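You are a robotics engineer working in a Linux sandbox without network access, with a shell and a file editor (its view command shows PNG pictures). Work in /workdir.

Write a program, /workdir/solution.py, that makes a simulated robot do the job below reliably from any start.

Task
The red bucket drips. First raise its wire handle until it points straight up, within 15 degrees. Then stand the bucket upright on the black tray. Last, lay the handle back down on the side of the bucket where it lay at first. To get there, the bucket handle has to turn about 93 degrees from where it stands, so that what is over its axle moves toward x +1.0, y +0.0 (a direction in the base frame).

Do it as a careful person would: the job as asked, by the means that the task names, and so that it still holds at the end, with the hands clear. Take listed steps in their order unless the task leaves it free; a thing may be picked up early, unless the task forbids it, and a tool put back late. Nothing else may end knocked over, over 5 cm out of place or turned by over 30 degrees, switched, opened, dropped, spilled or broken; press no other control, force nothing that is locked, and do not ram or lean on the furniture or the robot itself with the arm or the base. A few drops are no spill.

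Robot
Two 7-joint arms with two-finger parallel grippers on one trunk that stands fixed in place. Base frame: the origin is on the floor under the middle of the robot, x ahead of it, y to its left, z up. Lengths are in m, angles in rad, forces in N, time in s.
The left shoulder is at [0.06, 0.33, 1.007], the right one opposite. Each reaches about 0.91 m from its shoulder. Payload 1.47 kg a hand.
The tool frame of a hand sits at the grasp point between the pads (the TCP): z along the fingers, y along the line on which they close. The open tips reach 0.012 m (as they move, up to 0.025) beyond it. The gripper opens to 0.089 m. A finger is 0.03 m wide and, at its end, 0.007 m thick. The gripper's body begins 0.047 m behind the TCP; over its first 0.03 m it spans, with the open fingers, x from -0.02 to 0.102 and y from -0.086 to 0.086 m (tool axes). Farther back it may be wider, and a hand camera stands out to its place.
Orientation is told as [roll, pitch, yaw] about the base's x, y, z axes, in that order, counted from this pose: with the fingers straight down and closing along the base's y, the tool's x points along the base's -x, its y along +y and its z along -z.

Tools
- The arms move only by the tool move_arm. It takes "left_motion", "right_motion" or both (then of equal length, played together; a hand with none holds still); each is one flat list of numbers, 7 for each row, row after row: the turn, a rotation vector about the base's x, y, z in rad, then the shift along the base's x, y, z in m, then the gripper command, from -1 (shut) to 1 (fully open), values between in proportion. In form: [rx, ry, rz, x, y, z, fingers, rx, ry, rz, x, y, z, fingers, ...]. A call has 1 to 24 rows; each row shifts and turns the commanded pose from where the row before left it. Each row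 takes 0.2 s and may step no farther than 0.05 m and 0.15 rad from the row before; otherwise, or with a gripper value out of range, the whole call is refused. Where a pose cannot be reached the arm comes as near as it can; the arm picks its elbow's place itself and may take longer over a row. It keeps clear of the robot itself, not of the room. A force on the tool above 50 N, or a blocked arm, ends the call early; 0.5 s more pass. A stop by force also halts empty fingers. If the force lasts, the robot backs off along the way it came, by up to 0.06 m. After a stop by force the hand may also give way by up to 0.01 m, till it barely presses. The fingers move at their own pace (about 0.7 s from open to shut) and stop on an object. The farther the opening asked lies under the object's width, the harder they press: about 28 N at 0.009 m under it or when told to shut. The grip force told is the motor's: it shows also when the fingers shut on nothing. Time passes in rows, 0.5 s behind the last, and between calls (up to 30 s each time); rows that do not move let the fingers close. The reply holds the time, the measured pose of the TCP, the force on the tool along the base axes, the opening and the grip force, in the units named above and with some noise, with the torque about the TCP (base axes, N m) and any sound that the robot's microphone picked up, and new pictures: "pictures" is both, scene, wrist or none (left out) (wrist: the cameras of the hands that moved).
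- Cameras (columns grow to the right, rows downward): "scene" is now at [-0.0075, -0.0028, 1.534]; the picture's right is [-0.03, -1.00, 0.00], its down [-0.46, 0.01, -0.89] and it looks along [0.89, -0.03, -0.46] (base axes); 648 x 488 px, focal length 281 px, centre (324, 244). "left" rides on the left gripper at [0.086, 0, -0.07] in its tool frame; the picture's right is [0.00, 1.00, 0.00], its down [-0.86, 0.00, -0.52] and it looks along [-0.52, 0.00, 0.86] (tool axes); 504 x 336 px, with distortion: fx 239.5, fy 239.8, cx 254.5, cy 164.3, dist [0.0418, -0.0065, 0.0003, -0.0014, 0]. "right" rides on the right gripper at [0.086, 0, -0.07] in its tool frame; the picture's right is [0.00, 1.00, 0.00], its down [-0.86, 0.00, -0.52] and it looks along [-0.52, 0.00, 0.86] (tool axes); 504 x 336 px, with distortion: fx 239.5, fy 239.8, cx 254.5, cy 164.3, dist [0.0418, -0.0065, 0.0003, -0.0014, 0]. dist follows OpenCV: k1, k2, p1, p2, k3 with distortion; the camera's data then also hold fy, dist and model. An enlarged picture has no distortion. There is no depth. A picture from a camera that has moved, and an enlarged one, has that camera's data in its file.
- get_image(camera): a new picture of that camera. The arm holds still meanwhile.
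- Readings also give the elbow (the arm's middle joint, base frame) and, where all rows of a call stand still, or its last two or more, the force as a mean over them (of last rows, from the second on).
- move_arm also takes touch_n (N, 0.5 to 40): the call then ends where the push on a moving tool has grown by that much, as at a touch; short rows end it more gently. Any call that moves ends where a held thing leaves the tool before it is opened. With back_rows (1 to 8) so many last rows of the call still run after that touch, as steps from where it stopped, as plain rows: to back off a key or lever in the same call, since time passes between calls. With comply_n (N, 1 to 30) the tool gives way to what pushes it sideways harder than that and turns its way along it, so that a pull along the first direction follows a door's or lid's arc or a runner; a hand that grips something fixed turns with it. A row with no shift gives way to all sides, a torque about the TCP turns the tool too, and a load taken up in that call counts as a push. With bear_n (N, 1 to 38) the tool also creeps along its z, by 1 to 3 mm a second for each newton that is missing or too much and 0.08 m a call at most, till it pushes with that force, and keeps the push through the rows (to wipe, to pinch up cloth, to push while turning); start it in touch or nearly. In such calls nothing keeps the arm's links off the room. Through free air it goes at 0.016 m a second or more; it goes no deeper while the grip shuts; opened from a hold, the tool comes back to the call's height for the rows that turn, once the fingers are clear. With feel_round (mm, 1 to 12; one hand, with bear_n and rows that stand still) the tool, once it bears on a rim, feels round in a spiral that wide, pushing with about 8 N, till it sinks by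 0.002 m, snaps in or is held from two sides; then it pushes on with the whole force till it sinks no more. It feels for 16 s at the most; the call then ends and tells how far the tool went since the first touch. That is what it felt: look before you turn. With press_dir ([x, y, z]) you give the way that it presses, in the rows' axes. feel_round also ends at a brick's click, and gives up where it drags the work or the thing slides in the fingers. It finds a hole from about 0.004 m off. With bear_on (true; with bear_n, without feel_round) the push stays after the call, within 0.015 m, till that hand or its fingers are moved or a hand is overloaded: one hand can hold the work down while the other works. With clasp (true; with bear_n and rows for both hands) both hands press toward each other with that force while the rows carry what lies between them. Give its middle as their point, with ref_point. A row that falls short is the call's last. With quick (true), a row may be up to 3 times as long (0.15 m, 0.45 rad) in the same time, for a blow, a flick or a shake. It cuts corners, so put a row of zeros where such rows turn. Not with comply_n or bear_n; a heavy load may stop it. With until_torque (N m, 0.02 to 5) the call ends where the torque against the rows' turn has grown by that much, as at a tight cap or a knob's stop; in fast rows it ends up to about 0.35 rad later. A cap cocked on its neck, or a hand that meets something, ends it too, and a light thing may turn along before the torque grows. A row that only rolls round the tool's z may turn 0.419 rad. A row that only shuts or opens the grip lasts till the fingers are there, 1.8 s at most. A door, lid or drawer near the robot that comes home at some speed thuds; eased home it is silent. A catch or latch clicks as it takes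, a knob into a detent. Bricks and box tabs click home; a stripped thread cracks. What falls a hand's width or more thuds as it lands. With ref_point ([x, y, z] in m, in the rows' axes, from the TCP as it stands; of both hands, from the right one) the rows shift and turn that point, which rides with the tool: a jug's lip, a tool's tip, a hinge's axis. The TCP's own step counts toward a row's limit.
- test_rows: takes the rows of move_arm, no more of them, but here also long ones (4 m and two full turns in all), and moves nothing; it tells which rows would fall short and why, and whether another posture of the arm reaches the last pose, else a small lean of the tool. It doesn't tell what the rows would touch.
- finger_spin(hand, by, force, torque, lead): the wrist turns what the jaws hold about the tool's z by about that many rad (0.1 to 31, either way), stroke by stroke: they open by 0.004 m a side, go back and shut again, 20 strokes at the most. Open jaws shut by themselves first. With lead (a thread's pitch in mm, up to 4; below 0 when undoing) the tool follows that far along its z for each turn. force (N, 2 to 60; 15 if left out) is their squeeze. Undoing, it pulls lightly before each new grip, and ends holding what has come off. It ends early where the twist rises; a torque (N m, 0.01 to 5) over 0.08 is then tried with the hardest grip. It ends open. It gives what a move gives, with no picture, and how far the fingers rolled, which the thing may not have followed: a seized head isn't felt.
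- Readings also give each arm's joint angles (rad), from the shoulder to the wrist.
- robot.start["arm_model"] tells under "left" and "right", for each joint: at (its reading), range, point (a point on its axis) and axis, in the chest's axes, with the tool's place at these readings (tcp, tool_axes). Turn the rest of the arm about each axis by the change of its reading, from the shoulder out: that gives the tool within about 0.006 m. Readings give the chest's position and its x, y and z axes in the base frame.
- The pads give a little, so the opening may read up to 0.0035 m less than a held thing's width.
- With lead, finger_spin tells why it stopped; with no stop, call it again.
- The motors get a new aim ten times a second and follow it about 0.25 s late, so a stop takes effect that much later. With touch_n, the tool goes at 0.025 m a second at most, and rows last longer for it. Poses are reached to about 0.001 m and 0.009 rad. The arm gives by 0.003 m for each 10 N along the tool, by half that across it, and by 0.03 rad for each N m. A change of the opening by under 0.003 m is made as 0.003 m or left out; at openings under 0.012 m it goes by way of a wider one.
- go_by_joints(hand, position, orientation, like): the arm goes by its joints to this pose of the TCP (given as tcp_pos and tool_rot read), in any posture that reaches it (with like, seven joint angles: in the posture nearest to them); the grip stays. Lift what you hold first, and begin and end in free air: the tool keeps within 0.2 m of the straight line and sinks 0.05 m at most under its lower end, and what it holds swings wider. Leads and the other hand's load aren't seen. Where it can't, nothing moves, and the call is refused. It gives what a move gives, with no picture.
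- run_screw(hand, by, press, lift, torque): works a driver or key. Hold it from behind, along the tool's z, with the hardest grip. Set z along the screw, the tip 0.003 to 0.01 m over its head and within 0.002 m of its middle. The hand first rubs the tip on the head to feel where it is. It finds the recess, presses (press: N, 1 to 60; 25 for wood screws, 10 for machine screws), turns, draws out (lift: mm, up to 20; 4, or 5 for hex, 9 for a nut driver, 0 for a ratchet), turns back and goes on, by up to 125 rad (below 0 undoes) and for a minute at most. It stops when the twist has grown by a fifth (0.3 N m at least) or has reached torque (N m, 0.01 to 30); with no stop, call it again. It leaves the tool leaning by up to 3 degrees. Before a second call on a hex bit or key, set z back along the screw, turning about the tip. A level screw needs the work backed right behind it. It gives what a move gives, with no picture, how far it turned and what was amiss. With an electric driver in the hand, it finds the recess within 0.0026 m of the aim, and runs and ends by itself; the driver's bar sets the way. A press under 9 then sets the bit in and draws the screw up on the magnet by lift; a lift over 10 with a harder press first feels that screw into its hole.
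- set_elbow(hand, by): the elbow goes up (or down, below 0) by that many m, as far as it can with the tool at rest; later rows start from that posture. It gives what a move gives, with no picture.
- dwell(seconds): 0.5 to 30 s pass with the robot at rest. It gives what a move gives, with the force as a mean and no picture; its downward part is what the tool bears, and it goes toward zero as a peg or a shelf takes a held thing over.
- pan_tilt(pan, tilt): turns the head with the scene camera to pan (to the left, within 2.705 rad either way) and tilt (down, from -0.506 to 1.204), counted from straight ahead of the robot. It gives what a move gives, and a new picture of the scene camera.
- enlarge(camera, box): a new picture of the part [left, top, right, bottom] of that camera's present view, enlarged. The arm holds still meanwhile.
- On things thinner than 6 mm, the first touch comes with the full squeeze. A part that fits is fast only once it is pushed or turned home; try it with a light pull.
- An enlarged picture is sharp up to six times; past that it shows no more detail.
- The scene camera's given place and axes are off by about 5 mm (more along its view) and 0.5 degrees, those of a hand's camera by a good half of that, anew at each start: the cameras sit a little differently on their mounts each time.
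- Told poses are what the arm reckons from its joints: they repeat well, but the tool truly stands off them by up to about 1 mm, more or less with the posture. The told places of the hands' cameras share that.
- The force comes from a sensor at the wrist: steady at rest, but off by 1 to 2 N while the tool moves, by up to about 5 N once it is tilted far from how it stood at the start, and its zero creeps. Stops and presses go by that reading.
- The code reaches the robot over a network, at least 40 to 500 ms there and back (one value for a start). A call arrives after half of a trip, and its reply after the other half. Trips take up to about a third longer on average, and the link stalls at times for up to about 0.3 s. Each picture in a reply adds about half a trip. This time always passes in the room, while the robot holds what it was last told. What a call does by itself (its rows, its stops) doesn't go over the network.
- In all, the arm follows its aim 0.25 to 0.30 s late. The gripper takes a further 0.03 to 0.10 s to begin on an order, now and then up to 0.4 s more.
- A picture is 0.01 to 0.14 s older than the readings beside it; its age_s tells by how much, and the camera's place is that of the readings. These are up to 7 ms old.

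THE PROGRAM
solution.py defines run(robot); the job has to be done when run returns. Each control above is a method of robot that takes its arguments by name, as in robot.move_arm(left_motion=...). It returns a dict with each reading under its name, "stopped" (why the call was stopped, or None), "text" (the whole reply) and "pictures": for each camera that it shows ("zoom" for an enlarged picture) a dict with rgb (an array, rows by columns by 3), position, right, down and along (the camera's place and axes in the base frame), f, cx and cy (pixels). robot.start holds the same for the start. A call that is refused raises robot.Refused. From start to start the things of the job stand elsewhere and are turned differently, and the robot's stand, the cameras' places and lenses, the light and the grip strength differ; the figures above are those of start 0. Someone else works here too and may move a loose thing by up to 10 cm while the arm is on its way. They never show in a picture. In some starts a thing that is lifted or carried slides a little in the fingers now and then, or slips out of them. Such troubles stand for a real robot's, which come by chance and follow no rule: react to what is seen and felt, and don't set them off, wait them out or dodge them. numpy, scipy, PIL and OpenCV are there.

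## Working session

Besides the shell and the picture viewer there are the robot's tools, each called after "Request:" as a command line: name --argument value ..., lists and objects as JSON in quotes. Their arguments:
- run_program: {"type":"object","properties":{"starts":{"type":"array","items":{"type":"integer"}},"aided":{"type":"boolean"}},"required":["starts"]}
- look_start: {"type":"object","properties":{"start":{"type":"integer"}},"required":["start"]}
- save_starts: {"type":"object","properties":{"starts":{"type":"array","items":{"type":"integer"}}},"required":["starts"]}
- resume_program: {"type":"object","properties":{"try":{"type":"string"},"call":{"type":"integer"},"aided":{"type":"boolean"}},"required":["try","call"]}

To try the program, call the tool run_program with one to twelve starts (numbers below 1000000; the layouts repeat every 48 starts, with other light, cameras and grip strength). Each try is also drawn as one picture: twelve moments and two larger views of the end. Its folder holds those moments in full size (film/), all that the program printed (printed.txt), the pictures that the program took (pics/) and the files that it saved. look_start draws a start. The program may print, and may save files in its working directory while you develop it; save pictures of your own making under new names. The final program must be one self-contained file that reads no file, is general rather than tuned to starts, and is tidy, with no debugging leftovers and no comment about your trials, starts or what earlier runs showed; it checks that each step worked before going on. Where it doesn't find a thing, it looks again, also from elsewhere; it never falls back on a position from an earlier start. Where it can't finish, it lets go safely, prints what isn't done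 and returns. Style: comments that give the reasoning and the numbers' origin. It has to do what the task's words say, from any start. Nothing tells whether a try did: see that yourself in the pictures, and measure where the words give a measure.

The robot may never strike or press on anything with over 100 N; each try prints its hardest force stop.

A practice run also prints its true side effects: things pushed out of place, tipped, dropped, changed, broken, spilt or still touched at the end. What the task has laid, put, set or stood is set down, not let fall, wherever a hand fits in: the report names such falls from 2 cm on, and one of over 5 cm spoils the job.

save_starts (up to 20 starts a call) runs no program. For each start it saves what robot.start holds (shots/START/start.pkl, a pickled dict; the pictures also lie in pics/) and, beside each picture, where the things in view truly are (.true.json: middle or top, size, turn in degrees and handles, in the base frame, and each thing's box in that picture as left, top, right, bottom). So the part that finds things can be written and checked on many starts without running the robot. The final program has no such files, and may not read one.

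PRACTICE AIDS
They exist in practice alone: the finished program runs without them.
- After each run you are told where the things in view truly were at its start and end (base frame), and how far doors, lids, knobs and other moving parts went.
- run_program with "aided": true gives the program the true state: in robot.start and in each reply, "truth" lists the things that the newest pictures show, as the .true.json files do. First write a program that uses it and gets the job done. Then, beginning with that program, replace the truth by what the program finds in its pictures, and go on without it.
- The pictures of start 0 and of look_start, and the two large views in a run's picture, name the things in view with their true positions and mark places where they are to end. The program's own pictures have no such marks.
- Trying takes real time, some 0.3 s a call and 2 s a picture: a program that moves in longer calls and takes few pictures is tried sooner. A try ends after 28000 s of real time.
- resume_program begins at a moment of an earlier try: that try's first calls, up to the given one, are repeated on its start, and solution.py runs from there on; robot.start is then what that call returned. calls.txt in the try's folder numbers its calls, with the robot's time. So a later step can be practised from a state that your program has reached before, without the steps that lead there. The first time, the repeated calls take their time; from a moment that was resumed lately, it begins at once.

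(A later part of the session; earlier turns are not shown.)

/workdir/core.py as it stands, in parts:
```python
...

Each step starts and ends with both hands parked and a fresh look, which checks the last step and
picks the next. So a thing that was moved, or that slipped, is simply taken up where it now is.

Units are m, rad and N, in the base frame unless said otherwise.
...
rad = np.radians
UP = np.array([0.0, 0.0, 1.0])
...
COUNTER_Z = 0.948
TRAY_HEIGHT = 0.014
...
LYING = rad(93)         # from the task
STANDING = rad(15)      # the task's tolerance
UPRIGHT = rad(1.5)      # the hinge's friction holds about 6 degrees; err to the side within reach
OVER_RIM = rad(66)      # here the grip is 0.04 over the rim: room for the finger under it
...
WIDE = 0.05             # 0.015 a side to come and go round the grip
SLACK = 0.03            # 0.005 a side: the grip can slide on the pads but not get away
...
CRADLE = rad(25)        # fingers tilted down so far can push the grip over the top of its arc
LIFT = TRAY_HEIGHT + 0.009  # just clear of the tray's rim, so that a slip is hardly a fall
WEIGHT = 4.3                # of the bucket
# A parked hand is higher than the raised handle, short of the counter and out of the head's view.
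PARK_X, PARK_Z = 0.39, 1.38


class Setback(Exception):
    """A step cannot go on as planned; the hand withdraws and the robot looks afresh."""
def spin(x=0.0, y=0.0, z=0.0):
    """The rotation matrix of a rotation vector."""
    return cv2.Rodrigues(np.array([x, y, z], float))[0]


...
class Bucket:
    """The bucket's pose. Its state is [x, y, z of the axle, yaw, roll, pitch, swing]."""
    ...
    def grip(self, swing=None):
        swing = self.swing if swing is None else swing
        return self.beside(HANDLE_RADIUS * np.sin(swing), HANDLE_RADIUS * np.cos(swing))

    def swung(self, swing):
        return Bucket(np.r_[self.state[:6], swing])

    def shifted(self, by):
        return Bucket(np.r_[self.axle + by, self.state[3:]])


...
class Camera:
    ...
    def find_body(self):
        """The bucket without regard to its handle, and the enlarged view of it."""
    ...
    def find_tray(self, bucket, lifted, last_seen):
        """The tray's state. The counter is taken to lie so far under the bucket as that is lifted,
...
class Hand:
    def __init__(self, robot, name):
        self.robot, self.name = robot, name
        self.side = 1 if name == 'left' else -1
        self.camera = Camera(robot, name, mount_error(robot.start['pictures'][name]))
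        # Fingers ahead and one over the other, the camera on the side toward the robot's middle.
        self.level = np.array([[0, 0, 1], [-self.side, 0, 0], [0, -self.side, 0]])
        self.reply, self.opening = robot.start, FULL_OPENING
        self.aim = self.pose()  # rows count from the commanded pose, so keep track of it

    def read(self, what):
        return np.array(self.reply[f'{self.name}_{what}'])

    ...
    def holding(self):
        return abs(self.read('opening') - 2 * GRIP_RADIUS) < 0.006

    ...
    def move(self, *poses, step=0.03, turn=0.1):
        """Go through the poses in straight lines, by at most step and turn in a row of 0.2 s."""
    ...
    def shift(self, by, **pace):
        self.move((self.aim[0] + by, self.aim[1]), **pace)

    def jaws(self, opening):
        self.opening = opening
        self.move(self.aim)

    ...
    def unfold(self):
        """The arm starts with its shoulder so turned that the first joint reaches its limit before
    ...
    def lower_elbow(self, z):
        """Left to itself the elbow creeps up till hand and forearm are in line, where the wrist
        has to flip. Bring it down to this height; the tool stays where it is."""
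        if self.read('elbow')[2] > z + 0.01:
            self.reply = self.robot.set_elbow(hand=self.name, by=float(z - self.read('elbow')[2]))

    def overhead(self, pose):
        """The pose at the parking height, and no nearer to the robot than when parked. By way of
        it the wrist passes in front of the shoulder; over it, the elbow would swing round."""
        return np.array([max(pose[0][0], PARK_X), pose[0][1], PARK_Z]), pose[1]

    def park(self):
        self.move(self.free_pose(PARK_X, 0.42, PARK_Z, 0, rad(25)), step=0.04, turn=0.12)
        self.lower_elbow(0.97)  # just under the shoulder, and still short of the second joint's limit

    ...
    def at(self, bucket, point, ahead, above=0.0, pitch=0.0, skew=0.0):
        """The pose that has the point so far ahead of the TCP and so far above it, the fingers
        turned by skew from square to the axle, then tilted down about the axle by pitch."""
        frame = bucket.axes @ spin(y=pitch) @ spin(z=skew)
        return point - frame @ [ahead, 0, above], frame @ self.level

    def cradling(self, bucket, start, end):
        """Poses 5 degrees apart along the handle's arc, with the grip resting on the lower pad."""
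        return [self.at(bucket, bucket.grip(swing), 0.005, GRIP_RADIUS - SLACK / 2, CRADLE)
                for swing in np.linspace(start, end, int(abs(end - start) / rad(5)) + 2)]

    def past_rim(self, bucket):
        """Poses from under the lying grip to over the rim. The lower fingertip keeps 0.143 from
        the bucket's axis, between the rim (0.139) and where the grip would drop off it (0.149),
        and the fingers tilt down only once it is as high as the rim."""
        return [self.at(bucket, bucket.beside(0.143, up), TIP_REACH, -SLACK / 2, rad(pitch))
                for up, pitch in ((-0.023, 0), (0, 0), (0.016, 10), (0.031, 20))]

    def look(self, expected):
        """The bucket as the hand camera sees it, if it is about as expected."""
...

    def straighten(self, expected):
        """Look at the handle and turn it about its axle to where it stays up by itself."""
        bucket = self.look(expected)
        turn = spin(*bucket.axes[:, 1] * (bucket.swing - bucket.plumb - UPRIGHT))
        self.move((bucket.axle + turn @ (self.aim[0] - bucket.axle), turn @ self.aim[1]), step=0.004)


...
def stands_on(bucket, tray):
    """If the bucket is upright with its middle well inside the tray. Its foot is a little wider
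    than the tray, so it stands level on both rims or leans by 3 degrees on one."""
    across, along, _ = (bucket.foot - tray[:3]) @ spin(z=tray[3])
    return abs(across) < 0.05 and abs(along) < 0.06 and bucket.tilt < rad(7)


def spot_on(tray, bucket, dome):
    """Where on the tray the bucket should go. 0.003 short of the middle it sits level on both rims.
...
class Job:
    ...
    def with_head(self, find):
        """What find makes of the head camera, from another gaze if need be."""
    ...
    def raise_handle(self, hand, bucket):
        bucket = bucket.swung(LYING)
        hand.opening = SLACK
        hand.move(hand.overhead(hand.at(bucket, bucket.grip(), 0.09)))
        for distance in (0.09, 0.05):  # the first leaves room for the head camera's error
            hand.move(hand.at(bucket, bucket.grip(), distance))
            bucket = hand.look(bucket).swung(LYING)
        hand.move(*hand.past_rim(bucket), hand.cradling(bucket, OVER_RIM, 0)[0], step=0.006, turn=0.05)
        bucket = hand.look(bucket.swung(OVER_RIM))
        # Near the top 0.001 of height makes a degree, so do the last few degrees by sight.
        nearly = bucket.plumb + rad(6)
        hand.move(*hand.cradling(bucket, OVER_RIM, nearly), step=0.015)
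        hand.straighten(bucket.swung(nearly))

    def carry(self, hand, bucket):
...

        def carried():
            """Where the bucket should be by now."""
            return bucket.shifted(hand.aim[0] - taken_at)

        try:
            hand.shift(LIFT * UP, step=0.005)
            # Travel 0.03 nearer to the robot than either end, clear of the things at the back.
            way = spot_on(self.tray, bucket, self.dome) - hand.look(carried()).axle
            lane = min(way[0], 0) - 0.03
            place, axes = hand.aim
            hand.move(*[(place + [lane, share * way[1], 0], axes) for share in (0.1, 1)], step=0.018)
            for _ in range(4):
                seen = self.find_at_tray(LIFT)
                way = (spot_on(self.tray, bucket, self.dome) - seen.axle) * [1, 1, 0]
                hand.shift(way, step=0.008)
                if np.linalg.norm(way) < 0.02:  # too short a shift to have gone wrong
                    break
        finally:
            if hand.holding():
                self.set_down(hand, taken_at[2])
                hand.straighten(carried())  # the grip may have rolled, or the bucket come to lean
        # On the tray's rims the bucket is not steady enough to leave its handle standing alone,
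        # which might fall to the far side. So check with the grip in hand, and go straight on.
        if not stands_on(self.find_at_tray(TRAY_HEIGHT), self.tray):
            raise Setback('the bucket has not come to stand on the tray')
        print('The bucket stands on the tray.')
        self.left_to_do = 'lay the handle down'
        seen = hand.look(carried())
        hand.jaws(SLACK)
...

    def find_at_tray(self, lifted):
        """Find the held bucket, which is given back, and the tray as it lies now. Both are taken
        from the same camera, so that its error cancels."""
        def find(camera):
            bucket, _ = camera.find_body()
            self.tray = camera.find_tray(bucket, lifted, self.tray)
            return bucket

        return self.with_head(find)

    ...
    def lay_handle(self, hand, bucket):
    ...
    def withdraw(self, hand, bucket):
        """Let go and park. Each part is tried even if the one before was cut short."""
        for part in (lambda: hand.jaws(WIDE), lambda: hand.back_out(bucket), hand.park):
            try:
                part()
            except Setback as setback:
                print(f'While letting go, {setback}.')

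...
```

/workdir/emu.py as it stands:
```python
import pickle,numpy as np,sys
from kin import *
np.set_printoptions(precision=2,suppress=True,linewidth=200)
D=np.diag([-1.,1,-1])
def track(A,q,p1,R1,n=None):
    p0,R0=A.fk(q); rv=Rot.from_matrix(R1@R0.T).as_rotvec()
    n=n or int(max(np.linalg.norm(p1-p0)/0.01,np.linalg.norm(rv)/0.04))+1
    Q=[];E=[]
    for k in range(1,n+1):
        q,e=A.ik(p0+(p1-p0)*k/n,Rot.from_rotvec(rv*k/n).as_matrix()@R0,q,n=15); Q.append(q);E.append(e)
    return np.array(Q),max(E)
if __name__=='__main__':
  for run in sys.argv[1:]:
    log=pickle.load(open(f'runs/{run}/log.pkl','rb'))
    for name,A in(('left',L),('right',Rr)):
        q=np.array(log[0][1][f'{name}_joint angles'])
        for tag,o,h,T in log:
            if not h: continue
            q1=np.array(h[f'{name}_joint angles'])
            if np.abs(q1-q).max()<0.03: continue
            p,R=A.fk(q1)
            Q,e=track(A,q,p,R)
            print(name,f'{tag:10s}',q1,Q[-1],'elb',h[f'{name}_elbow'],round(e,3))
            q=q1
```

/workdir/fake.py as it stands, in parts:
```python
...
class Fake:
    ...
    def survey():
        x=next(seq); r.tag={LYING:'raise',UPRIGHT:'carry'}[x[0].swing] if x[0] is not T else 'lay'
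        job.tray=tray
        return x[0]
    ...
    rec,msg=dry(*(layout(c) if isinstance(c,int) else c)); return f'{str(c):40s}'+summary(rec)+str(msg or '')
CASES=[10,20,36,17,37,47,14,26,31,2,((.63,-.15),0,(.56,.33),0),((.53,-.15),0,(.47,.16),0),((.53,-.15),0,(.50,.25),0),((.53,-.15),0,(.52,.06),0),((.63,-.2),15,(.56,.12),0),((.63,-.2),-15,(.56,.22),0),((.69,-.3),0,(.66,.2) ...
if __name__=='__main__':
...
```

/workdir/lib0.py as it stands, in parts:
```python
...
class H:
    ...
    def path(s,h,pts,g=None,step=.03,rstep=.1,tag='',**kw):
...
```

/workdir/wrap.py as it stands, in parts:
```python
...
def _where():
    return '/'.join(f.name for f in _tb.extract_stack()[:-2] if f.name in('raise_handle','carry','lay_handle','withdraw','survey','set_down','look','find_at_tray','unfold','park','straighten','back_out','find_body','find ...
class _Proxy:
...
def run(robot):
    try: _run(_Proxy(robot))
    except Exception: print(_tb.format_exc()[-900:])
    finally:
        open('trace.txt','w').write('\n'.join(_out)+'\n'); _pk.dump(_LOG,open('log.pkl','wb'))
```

View /workdir/v/m1.png

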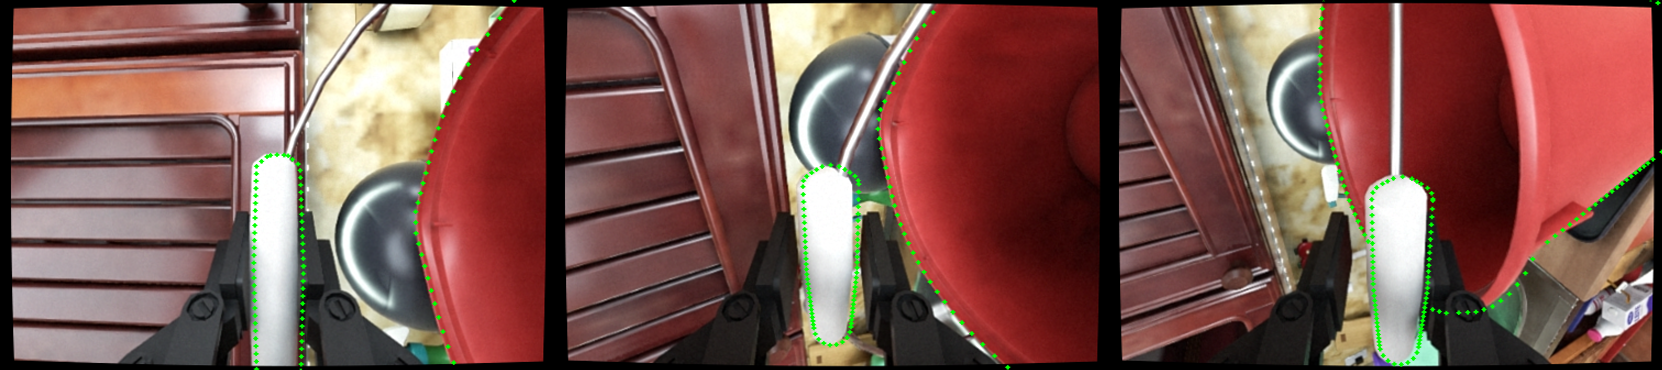

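```bash
cd /workdir && python3 - <<'E'
s=open('core.py').read()
def rep(a,b):
    global s
    assert s.count(a)==1,(s.count(a),a)
    s=s.replace(a,b)
a=s.index("                hand.straighten(carried())  # the grip may"); b=s.index("    def find_at_tray")
s=s[:a]+'''
        # On the tray's rims the handle can't be trusted to stay up alone, and might fall to the
        # far side. So check the place with the grip still in hand, and go straight on.
        seen = self.find_at_tray(TRAY_HEIGHT)
        if not stands_on(seen, self.tray):
            raise Setback('the bucket has not come to stand on the tray')
        print('The bucket stands on the tray.')
        self.left_to_do = 'lay the handle down'
        # Only the head sees how the bucket leans; the hand knows better where it is.
        bucket = hand.look(Bucket(np.r_[carried().state[:4], seen.state[4:6], seen.plumb + UPRIGHT]))
        hand.jaws(SLACK)
        self.lay_handle(hand, bucket)

'''+s[b:]
rep('''        def carried():
            """Where the bucket should be by now."""
            return bucket.shifted(hand.aim[0] - taken_at)

''','')
rep("hand.look(carried()).axle","hand.look(bucket.shifted(LIFT * UP)).axle")
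rep('''        bucket = hand.look(Bucket(np.r_[carried().state[:4], seen.state[4:6], seen.plumb + UPRIGHT]))
''','''        axle = bucket.axle + hand.aim[0] - taken_at
        bucket = hand.look(Bucket(np.r_[axle, bucket.yaw, seen.state[4:6], seen.plumb + UPRIGHT]))
''')
a=s.index("\n    def straighten("); b=s.index("\n\n# ----",a)
s=s[:a]+s[b:]
rep('''        hand.straighten(bucket.swung(nearly))
''','''        bucket = hand.look(bucket.swung(nearly))
        turn = spin(*bucket.axes[:, 1] * (bucket.swing - bucket.plumb - UPRIGHT))
        place, axes = hand.aim
        hand.move((bucket.axle + turn @ (place - bucket.axle), turn @ axes), step=0.004)
''')
open('core.py','w').write(s)
E
sed -n '/^    def look/,$p' core.py
```

```text
    def look(self, expected):
        """The bucket as the hand camera sees it, if it is about as expected."""
        leeway = [0.01, 0.01, 0.006, 0.05, 0.015, 0.015, 0.01 if expected.swing == LYING else 0.05]
        state, (grip, *body) = fit(self.camera.view(), bucket_shape, expected.state, leeway,
                                   (0.025, *NEAR_REACHES, 0.003))
        bucket = Bucket(state)
        # The fingers hide part of the outlines, and the head camera may be 0.015 off.
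        if min(grip, max(body)) < 0.45 or np.linalg.norm(bucket.grip() - expected.grip()) > 0.03:
            raise Setback('the bucket or its handle is not where it should be')
        return bucket


# ---------------------------------------------------------------------------------------------
# The job

def stands_on(bucket, tray):
    """If the bucket is upright with its middle well inside the tray. Its foot is a little wider
    than the tray, so it stands level on both rims or leans by 3 degrees on one."""
    across, along, _ = (bucket.foot - tray[:3]) @ spin(z=tray[3])
    return abs(across) < 0.05 and abs(along) < 0.06 and bucket.tilt < rad(7)


def spot_on(tray, bucket, dome):
    """Where on the tray the bucket should go. 0.003 short of the middle it sits level on both rims.
    But the bin may stand so close behind that the bucket would push its lid or the tab on it:
    then make room, rather along the tray than across it, where the bucket comes to lean."""
    offsets = np.array([(x, y, 0) for x in (-0.003, -0.022) for y in np.linspace(-0.025, 0.025, 11)])
    spots = tray[:3] + offsets @ spin(z=tray[3]).T
    cost = np.linalg.norm(offsets * [1, 0.2, 0], axis=1)
    if dome is not None:
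        axles = spots[:, None] + (TRAY_HEIGHT + AXLE_HEIGHT) * UP - dome
        lip_to_lid = np.linalg.norm(axles + LIP @ spin(z=bucket.yaw).T, axis=2).min(1) - DOME_RADIUS
        wall_to_tab = np.linalg.norm(axles - TAB, axis=2).min(1) - 0.132  # the wall's radius there
        cost -= 3 * np.minimum(np.minimum(lip_to_lid, wall_to_tab), 0)
    return spots[cost.argmin()]


class Job:
    # The head's (pan, tilt): first on the middle of the counter, then to either side.
    GAZES = ((0.05, 0.55), (0.45, 0.7), (-0.35, 0.7))

    def __init__(self, robot):
        self.robot = robot
        self.head = Camera(robot, 'scene')
        self.left, self.right = Hand(robot, 'left'), Hand(robot, 'right')
        self.yaw, self.tray, self.dome = 0.0, None, None  # as last seen
        self.left_to_do = 'raise the handle, stand the bucket on the tray, lay the handle down'

    def with_head(self, find):
        """What find makes of the head camera, from another gaze if need be."""
        for pan, tilt in self.GAZES:
            self.robot.pan_tilt(pan=pan, tilt=tilt)
            try:
                return find(self.head)
            except Setback as setback:
                reason = setback
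        raise reason

    def survey(self):
        """Find the things with the head, or else with a hand held out toward the counter's edge.
        Gives the bucket."""
        def find(camera):
            bucket = camera.find_bucket(self.yaw)
            placed = self.tray is not None and stands_on(bucket, self.tray)
            self.tray = camera.find_tray(bucket, TRAY_HEIGHT if placed else 0, self.tray)
            self.yaw = bucket.yaw
            if self.dome is None:
                self.dome = camera.find_dome(bucket, self.tray)
            return bucket

        try:
            return self.with_head(find)
        except Setback as setback:
            reason = setback
        for hand in (self.left, self.right):
            hand.move(hand.free_pose(0.33, 0.2, 1.42, rad(25), rad(60)))
            try:
                return find(hand.camera)
            except Setback as setback:
                reason = setback
            finally:
                hand.park()
        raise reason

    def raise_handle(self, hand, bucket):
        bucket = bucket.swung(LYING)
        hand.opening = SLACK
        hand.move(hand.overhead(hand.at(bucket, bucket.grip(), 0.09)))
        for distance in (0.09, 0.05):  # the first leaves room for the head camera's error
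            hand.move(hand.at(bucket, bucket.grip(), distance))
            bucket = hand.look(bucket).swung(LYING)
        hand.move(*hand.past_rim(bucket), hand.cradling(bucket, OVER_RIM, 0)[0], step=0.006, turn=0.05)
        bucket = hand.look(bucket.swung(OVER_RIM))
        # Near the top 0.001 of height makes a degree, so do the last few degrees by sight.
        nearly = bucket.plumb + rad(6)
        hand.move(*hand.cradling(bucket, OVER_RIM, nearly), step=0.015)
        bucket = hand.look(bucket.swung(nearly))
        turn = spin(*bucket.axes[:, 1] * (bucket.swing - bucket.plumb - UPRIGHT))
        place, axes = hand.aim
        hand.move((bucket.axle + turn @ (place - bucket.axle), turn @ axes), step=0.004)

    def carry(self, hand, bucket):
        # To reach across, the fingers point away from the shoulder, as far as the pads still
        # cover the grip. They tilt up a little, so that a slipping grip rolls inward, not out.
        x, y, _ = bucket.axle - [0.06, hand.side * 0.33, 0]
        stance = dict(pitch=rad(-5), skew=np.clip(np.arctan2(y, x) - bucket.yaw, rad(-35), rad(35)))
        hand.opening = WIDE
        hand.move(hand.at(bucket, bucket.grip(), 0.08, **stance))
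        hand.lower_elbow(COUNTER_Z + 0.15)
        bucket = hand.look(bucket)
        hand.move(hand.at(bucket, bucket.grip(), 0.005, **stance), step=0.012)
        hand.jaws(0)
        if not hand.holding():
            raise Setback('the fingers did not close on the grip')
        taken_at = hand.aim[0]

        try:
            hand.shift(LIFT * UP, step=0.005)
            # Travel 0.03 nearer to the robot than either end, clear of the things at the back.
            way = spot_on(self.tray, bucket, self.dome) - hand.look(bucket.shifted(LIFT * UP)).axle
            lane = min(way[0], 0) - 0.03
            place, axes = hand.aim
            hand.move(*[(place + [lane, share * way[1], 0], axes) for share in (0.1, 1)], step=0.018)
            for _ in range(4):
                seen = self.find_at_tray(LIFT)
                way = (spot_on(self.tray, bucket, self.dome) - seen.axle) * [1, 1, 0]
                hand.shift(way, step=0.008)
                if np.linalg.norm(way) < 0.02:  # too short a shift to have gone wrong
                    break
        finally:
            if hand.holding():
                self.set_down(hand, taken_at[2])

        # On the tray's rims the handle can't be trusted to stay up alone, and might fall to the
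        # far side. So check the place with the grip still in hand, and go straight on.
        seen = self.find_at_tray(TRAY_HEIGHT)
        if not stands_on(seen, self.tray):
            raise Setback('the bucket has not come to stand on the tray')
        print('The bucket stands on the tray.')
        self.left_to_do = 'lay the handle down'
        # Only the head sees how the bucket leans; the hand knows better where it is.
        axle = bucket.axle + hand.aim[0] - taken_at
        bucket = hand.look(Bucket(np.r_[axle, bucket.yaw, seen.state[4:6], seen.plumb + UPRIGHT]))
        hand.jaws(SLACK)
        self.lay_handle(hand, bucket)

    def find_at_tray(self, lifted):
        """Find the held bucket, which is given back, and the tray as it lies now. Both are taken
        from the same camera, so that its error cancels."""
        def find(camera):
            bucket, _ = camera.find_body()
            self.tray = camera.find_tray(bucket, lifted, self.tray)
            return bucket

        return self.with_head(find)

    def set_down(self, hand, counter_level):
        """Lower the bucket till most of its weight is off the hand, at most to the counter."""
        load = hand.load()
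        hand.shift(-0.005 * UP, step=0.003)
        while hand.load() > load - 0.7 * WEIGHT and hand.aim[0][2] > counter_level:
            hand.shift(-0.0015 * UP)

    def reach_and_lay_handle(self, hand, bucket):
        hand.opening = WIDE
        hand.move(hand.at(bucket, bucket.grip(), 0.07, pitch=CRADLE))
        self.lay_handle(hand, hand.look(bucket))

    def lay_handle(self, hand, bucket):
        # The upper fingertip now reaches down behind the grip. Drawn straight back, it tips the
        # handle over its balance and onto the lower pad, which is at 18 degrees.
        hand.move(hand.at(bucket, bucket.grip(), 0.003, 0.001, CRADLE), step=0.012)
        hand.jaws(SLACK)
        bucket = hand.look(bucket)
        tipped, *arc = hand.cradling(bucket, bucket.plumb + rad(18), OVER_RIM)
        hand.move(tipped, step=0.006)
        hand.move(*arc, step=0.015)
        bucket = hand.look(bucket.swung(OVER_RIM))
        hand.move(*hand.past_rim(bucket)[:0:-1], step=0.006, turn=0.05)
        # The lower finger sinks away as the jaws open, and leaves the handle on its stop.
        hand.opening = WIDE
        hand.move(hand.at(bucket, bucket.grip(LYING), 0.022), step=0.004)

    def withdraw(self, hand, bucket):
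        """Let go and park. Each part is tried even if the one before was cut short."""
        for part in (lambda: hand.jaws(WIDE), lambda: hand.back_out(bucket), hand.park):
            try:
                part()
            except Setback as setback:
                print(f'While letting go, {setback}.')

    def next_step(self, bucket):
        """The step that is due and the hand for it, or None if all is done."""
        nearer = self.left if bucket.axle[1] > 0 else self.right
        standing, placed = abs(bucket.swing - bucket.plumb) < STANDING, stands_on(bucket, self.tray)
        print(f'The handle is at {np.degrees(bucket.swing):.0f} degrees; the bucket leans by '
              f'{np.degrees(bucket.tilt):.0f} and is {"on" if placed else "off"} the tray.')
        self.left_to_do = 'lay the handle down'
        if not placed:
            self.left_to_do = 'stand the bucket on the tray, ' + self.left_to_do
        if standing and placed:
            return self.reach_and_lay_handle, nearer
        if standing:
            return self.carry, self.left if self.tray[1] > 0 else self.right
        if not placed:
            self.left_to_do = 'raise the handle, ' + self.left_to_do
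            return self.raise_handle, nearer
        return None

    def do(self):
        """Tells if the job got done. A Setback out of here leaves both hands free."""
        for hand in (self.left, self.right):
            hand.unfold()
            hand.park()
        for _ in range(12):  # three steps and the last look, with two more tries for each
            bucket = self.survey()
            due = self.next_step(bucket)
            if due is None:
                return True
            step, hand = due
            try:
                step(hand, bucket)
            except Setback as setback:
                print(f'Setback: {setback}.')
            self.withdraw(hand, bucket)
        return False


def run(robot):
    job = Job(robot)
    try:
        done = job.do()
    except Setback as setback:
        print(f'Setback: {setback}.')
        done = False
    print('Done.' if done else f'Not done: {job.left_to_do}.')
```

```bash
cd /workdir && python3 - <<'E'
s=open('core.py').read()
def rep(a,b):
    global s
    assert s.count(a)==1,(s.count(a),a)
    s=s.replace(a,b)
rep('''Each step starts and ends with both hands parked and a fresh look, which checks the last step and
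picks the next. So a thing that was moved, or that slipped, is simply taken up where it now is.
''','''The arms make two trips: one raises the handle, the other carries the bucket and lays the handle
down. Before and after each, and after any setback, both hands are parked and a fresh look tells
what is still to do. So a thing that was moved, or that slipped, is taken up where it now is.
''')
a=s.index("    def raise_handle"); b=s.index("    def withdraw")
s=s[:a]+'''    def raise_handle(self, hand, bucket):
        """Lift the grip on the lower finger, first past the rim and then along its arc."""
        bucket = bucket.swung(LYING)
        hand.opening = SLACK
        hand.move(hand.overhead(hand.at(bucket, bucket.grip(), 0.09)))
        for distance in (0.09, 0.05):  # the first leaves room for the head camera's error
            hand.move(hand.at(bucket, bucket.grip(), distance))
            bucket = hand.look(bucket).swung(LYING)
        hand.move(*hand.past_rim(bucket), hand.cradling(bucket, OVER_RIM, 0)[0], step=0.006, turn=0.05)
        bucket = hand.look(bucket.swung(OVER_RIM))
        # Near the top 0.001 of height makes a degree, so do the last few degrees by sight.
        nearly = bucket.plumb + rad(6)
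        hand.move(*hand.cradling(bucket, OVER_RIM, nearly), step=0.015)
        bucket = hand.look(bucket.swung(nearly))
        turn = spin(*bucket.axes[:, 1] * (bucket.swing - bucket.plumb - UPRIGHT))
        place, axes = hand.aim
        hand.move((bucket.axle + turn @ (place - bucket.axle), turn @ axes), step=0.004)

    def carry_and_lay(self, hand, bucket):
        """Stand the bucket on the tray and go straight on to lay the handle down: over a bucket
        on the tray's narrow rims, a handle left alone might creep and fall to the far side."""
        bucket = self.take_grip(hand, bucket)
        taken_at = hand.aim[0]
        try:
            hand.shift(LIFT * UP, step=0.005)
            self.bring_over_tray(hand, hand.look(bucket.shifted(LIFT * UP)))
        finally:
            if hand.holding():
                self.set_down(hand, taken_at[2])
        seen = self.find_at_tray(TRAY_HEIGHT)
        if not stands_on(seen, self.tray):
            raise Setback('the bucket has not come to stand on the tray')
        print('The bucket stands on the tray.')
        self.left_to_do = STEPS[2:]
        # Only the head sees how the bucket leans; the hand knows better where it is.
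        axle = bucket.axle + hand.aim[0] - taken_at
        bucket = hand.look(Bucket(np.r_[axle, bucket.yaw, seen.state[4:6], seen.plumb + UPRIGHT]))
        hand.jaws(SLACK)
        self.lay_handle(hand, bucket)

    def take_grip(self, hand, bucket):
        """Pinch the raised grip. Gives the bucket as the hand camera saw it just before."""
        # To reach across, the fingers point away from the shoulder, as far as the pads still
        # cover the grip. They tilt up a little, so that a slipping grip rolls inward, not out.
        x, y, _ = bucket.axle - [0.06, hand.side * 0.33, 0]
        stance = dict(pitch=rad(-5), skew=np.clip(np.arctan2(y, x) - bucket.yaw, rad(-35), rad(35)))
        hand.opening = WIDE
        hand.move(hand.at(bucket, bucket.grip(), 0.08, **stance))
        hand.lower_elbow(COUNTER_Z + 0.15)
        bucket = hand.look(bucket)
        hand.move(hand.at(bucket, bucket.grip(), 0.005, **stance), step=0.012)
        hand.jaws(0)
        if not hand.holding():
            raise Setback('the fingers did not close on the grip')
        return bucket

    def bring_over_tray(self, hand, bucket):
        # Travel 0.03 nearer to the robot than either end, clear of the things at the back.
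        way = spot_on(self.tray, bucket, self.dome) - bucket.axle
        lane = min(way[0], 0) - 0.03
        place, axes = hand.aim
        hand.move(*[(place + [lane, share * way[1], 0], axes) for share in (0.1, 1)], step=0.018)
        # The rest goes by sight: the tray may have been moved, or the grip have slid.
        for _ in range(4):
            seen = self.find_at_tray(LIFT)
            way = (spot_on(self.tray, bucket, self.dome) - seen.axle) * [1, 1, 0]
            hand.shift(way, step=0.008)
            if np.linalg.norm(way) < 0.02:  # too short a shift to have gone wrong
                break

    def find_at_tray(self, lifted):
        """Find the held bucket, which is given back, and the tray as it lies now. Both are taken
        from the same camera, so that its error cancels."""
        def find(camera):
            bucket, _ = camera.find_body()
            self.tray = camera.find_tray(bucket, lifted, self.tray)
            return bucket

        return self.with_head(find)

    def set_down(self, hand, counter_level):
        """Lower the bucket till most of its weight is off the hand, at most to the counter.
        The arm yields 0.0015 for 10 N across the tool, which sets the size of the steps."""
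        load = hand.load()
        hand.shift(-0.005 * UP, step=0.003)
        while hand.load() > load - 0.7 * WEIGHT and hand.aim[0][2] > counter_level:
            hand.shift(-0.0015 * UP)

    def reach_and_lay(self, hand, bucket):
        """For a bucket that a setback has left on the tray with its handle up."""
        hand.opening = WIDE
        hand.move(hand.at(bucket, bucket.grip(), 0.07, pitch=CRADLE))
        self.lay_handle(hand, hand.look(bucket))

    def lay_handle(self, hand, bucket):
        # Tilted down, the upper fingertip reaches behind the grip. Drawn straight back, it tips
        # the handle over its balance and onto the lower pad, which is at 18 degrees.
        hand.move(hand.at(bucket, bucket.grip(), 0.003, 0.001, CRADLE), step=0.012)
        hand.jaws(SLACK)
        bucket = hand.look(bucket)
        tipped, *arc = hand.cradling(bucket, bucket.plumb + rad(18), OVER_RIM)
        hand.move(tipped, step=0.006)
        hand.move(*arc, step=0.015)
        bucket = hand.look(bucket.swung(OVER_RIM))
        hand.move(*hand.past_rim(bucket)[:0:-1], step=0.006, turn=0.05)
        # The lower finger sinks away as the jaws open, and leaves the handle on its stop.
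        hand.opening = WIDE
        hand.move(hand.at(bucket, bucket.grip(LYING), 0.022), step=0.004)

'''+s[b:]
a=s.index("    def next_step"); b=s.index("def run(robot)")
s=s[:a]+'''    def next_trip(self, bucket):
        """The trip that is due and the hand for it, or None if all is done."""
        nearer = self.left if bucket.axle[1] > 0 else self.right
        standing, placed = abs(bucket.swing - bucket.plumb) < STANDING, stands_on(bucket, self.tray)
        print(f'The handle is at {np.degrees(bucket.swing):.0f} degrees; the bucket leans by '
              f'{np.degrees(bucket.tilt):.0f} and is {"on" if placed else "off"} the tray.')
        if not standing and not placed:
            self.left_to_do = STEPS
            return self.raise_handle, nearer
        if not placed:
            self.left_to_do = STEPS[1:]
            return self.carry_and_lay, self.left if self.tray[1] > 0 else self.right
        self.left_to_do = STEPS[2:]
        return (self.reach_and_lay, nearer) if standing else None

    def do(self):
        """Tells if the job got done. A Setback out of here leaves both hands free."""
        for hand in (self.left, self.right):
            hand.unfold()
            hand.park()
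        for _ in range(10):  # two trips and the last look, and the rest for setbacks
            bucket = self.survey()
            due = self.next_trip(bucket)
            if due is None:
                return True
            trip, hand = due
            try:
                trip(hand, bucket)
            except Setback as setback:
                print(f'Setback: {setback}.')
            self.withdraw(hand, bucket)
        return False


'''+s[b:]
rep("""f'Not done: {job.left_to_do}.')""","""f'Not done: {", ".join(job.left_to_do)}.')""")
rep("self.left_to_do = 'raise the handle, stand the bucket on the tray, lay the handle down'","self.left_to_do = STEPS")
rep('''# The job

''','''# The job

STEPS = ('raise the handle', 'stand the bucket on the tray', 'lay the handle down')


''')
open('core.py','w').write(s)
s=open('fake.py').read()
s=s.replace("((.69,-.3),0,(.66,.2),0)","((.68,-.25),0,(.66,.2),0),((.73,-.2),0,(.66,.2),0),((.72,-.25),0,(.66,.2),0)")
open('fake.py','w').write(s)
E
python3 -m pyflakes core.py 2>&1 | head; awk 'length>120' core.py | head; python3 fake.py | sed 's/raise.*| carry/carry/' | cut -c1-210 | tail -8; sed -i "s/'carry','lay_handle'/'carry_and_lay','take_grip','lay_handle'/" wrap.py
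```

```text
python3.13: No module named pyflakes
((0.63, -0.2), -15, (0.56, 0.22), 0)    carry l sv0.080 lim0.20q3 e  0 dq0.21 elx 0.22 q1end-1.29 | lay l sv0.080 lim0.13q2 e  0 dq0.17 elx 0.17 q1end-1.78 | 
((0.68, -0.25), 0, (0.66, 0.2), 0)      carry l sv0.001 lim0.00q4 e285 dq0.45 elx 0.20 q1end-1.53 | ['Setback: the left hand fell short of its goal.', 'While letting go, the left hand fell short of its goal.', 
((0.73, -0.2), 0, (0.66, 0.2), 0)       carry l sv0.000 lim0.00q4 e179 dq0.45 elx 0.29 q1end-1.07 | ['Setback: the left hand fell short of its goal.', 'While letting go, the left hand fell short of its goal.', 
((0.72, -0.25), 0, (0.66, 0.2), 0)      carry l sv0.006 lim0.00q5 e 25 dq0.59 elx 0.36 q1end-1.23 | ['Setback: the left hand fell short of its goal.', 'While letting go, the left hand fell short of its goal.']
((0.55, -0.1), 0, (0.66, 0.2), 0)       carry l sv0.092 lim0.20q3 e  0 dq0.35 elx 0.27 q1end-0.97 | lay l sv0.100 lim0.22q3 e  0 dq0.17 elx 0.25 q1end-1.55 | 
((0.63, 0.01), 0, (0.66, 0.3), 0)       carry l sv0.081 lim0.23q2 e  0 dq0.13 elx 0.23 q1end-1.22 | lay l sv0.087 lim0.30q2 e  0 dq0.22 elx 0.19 q1end-1.75 | 
((0.63, -0.25), 0, (0.63, -0.01), 0)    carry r sv0.130 lim0.21q2 e  0 dq0.12 elx 0.21 q1end-0.68 | lay r sv0.082 lim0.10q3 e  0 dq0.16 elx 0.19 q1end-1.35 | 
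((0.68, -0.1), 0, (0.67, 0.42), 0)      carry l sv0.076 lim0.21q3 e  0 dq0.14 elx 0.33 q1end-1.28 | lay l sv0.075 lim0.41q2 e  0 dq0.19 elx 0.17 q1end-1.98 | 
```

```bash
cd /workdir && python3 - <<'E'
s=open('core.py').read()
def rep(a,b):
    global s
    assert s.count(a)==1,(s.count(a),a)
    s=s.replace(a,b)
rep('''        bucket = self.take_grip(hand, bucket)
        taken_at = hand.aim[0]
        try:
            hand.shift(LIFT * UP, step=0.005)
            self.bring_over_tray(hand, hand.look(bucket.shifted(LIFT * UP)))
        finally:
            if hand.holding():
                self.set_down(hand, taken_at[2])
        seen = self.find_at_tray(TRAY_HEIGHT)
''','''        bucket = self.carry(hand, bucket, self.travel_to_tray)
        seen = self.find_at_tray(TRAY_HEIGHT)
''')
rep('''        axle = bucket.axle + hand.aim[0] - taken_at
        bucket = hand.look(Bucket(np.r_[axle, bucket.yaw, seen.state[4:6], seen.plumb + UPRIGHT]))
''','''        bucket = hand.look(Bucket(np.r_[bucket.state[:4], seen.state[4:6], seen.plumb + UPRIGHT]))
''')
rep('''    def take_grip(self, hand, bucket):
        """Pinch the raised grip. Gives the bucket as the hand camera saw it just before."""
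''','''    def bring_within_reach(self, hand, bucket):
        """Carry the bucket a quarter of the way to the tray, for the other hand to go on from."""
        way = (self.tray[:3] - bucket.axle) * [0.25, 0.25, 0]
        self.carry(hand, bucket, lambda hand, _: hand.shift(way, step=0.018))

    def carry(self, hand, bucket, travel):
        """Lift the bucket by its raised handle, travel with it and set it down, still holding on.
        Gives the bucket where it should be by then."""
''')
rep('''        x, y, _ = bucket.axle - [0.06, hand.side * 0.33, 0]
''','''        x, y = bucket.axle[:2] - hand.shoulder
''')
rep('''            raise Setback('the fingers did not close on the grip')
        return bucket

    def bring_over_tray(self, hand, bucket):
        # Travel 0.03''','''            raise Setback('the fingers did not close on the grip')
        taken_at = hand.aim[0]
        try:
            hand.shift(LIFT * UP, step=0.005)
            travel(hand, hand.look(bucket.shifted(LIFT * UP)))
        finally:
            if hand.holding():
                self.set_down(hand, taken_at[2])
        return bucket.shifted(hand.aim[0] - taken_at)

    def travel_to_tray(self, hand, bucket):
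        # Keep 0.03''')
rep('''        self.side = 1 if name == 'left' else -1
''','''        self.side = 1 if name == 'left' else -1
        self.shoulder = np.array([0.06, self.side * 0.33])  # seen from above
''')
rep('''            return self.carry_and_lay, self.left if self.tray[1] > 0 else self.right
''','''            hand = self.left if self.tray[1] > 0 else self.right
            if np.linalg.norm(bucket.axle[:2] - hand.shoulder) > REACH:
                return self.bring_within_reach, nearer
            return self.carry_and_lay, hand
''')
rep('''PARK_X, PARK_Z = 0.39, 1.38
''','''PARK_X, PARK_Z = 0.39, 1.38
REACH = 0.835  # what the arm's 0.91 leave on the level, with the grip 0.33 over the shoulder
''')
open('core.py','w').write(s)
E
python3 - <<'E'
import sys; sys.path.insert(0,'/workdir')
import os; os.chdir('/workdir')
import core; core.REACH=9
import fake
from multiprocessing import Pool
C=[((x,y),0,(.66,.2),0) for x,y in((.68,-.215),(.68,-.225),(.68,-.235),(.68,-.243),(.70,-.2),(.71,-.2),(.72,-.2),(.63,-.26),(.63,-.28),(.63,-.295),(.58,-.3),(.58,-.32),(.74,-.15),(.75,-.12))]
for c,l in zip(C,Pool().map(fake.one,C)):
    import numpy as np
    print(round(np.hypot(c[0][0]-.06,c[0][1]-.33),3),l[:16],l.split('|')[1][:60],'FAIL' if 'Setback' in l else '')
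E
```

```text
0.825 ((0.68, -0.215),  carry l sv0.051 lim0.20q3 e  0 dq0.27 elx 0.20 q1end-1.10  
0.832 ((0.68, -0.225),  carry l sv0.039 lim0.20q3 e  0 dq0.28 elx 0.20 q1end-1.11  
0.839 ((0.68, -0.235),  carry l sv0.020 lim0.20q3 e  0 dq0.30 elx 0.20 q1end-1.11  
0.844 ((0.68, -0.243),  carry l sv0.000 lim0.00q5 e  2 dq0.46 elx 0.36 q1end-0.71  
0.831 ((0.7, -0.2), 0,  carry l sv0.041 lim0.21q3 e  0 dq0.22 elx 0.21 q1end-1.12  
0.839 ((0.71, -0.2), 0  carry l sv0.020 lim0.21q3 e  0 dq0.27 elx 0.21 q1end-1.13  
0.846 ((0.72, -0.2), 0  carry l sv0.000 lim0.00q5 e  4 dq0.50 elx 0.36 q1end-0.50  
0.82 ((0.63, -0.26),   carry l sv0.059 lim0.20q3 e  0 dq0.41 elx 0.24 q1end-1.07  
0.835 ((0.63, -0.28),   carry l sv0.032 lim0.20q3 e  0 dq0.40 elx 0.24 q1end-1.08  
0.846 ((0.63, -0.295),  carry l sv0.001 lim0.00q3 e297 dq0.41 elx 0.17 q1end-1.53  FAIL
0.817 ((0.58, -0.3), 0  carry l sv0.063 lim0.20q3 e  0 dq0.54 elx 0.25 q1end-1.01  
0.832 ((0.58, -0.32),   carry l sv0.033 lim0.20q3 e  0 dq0.52 elx 0.25 q1end-1.02  
0.832 ((0.74, -0.15),   carry l sv0.036 lim0.21q3 e  0 dq0.21 elx 0.25 q1end-1.14  
0.824 ((0.75, -0.12),   carry l sv0.049 lim0.21q3 e  0 dq0.16 elx 0.24 q1end-1.14  
```

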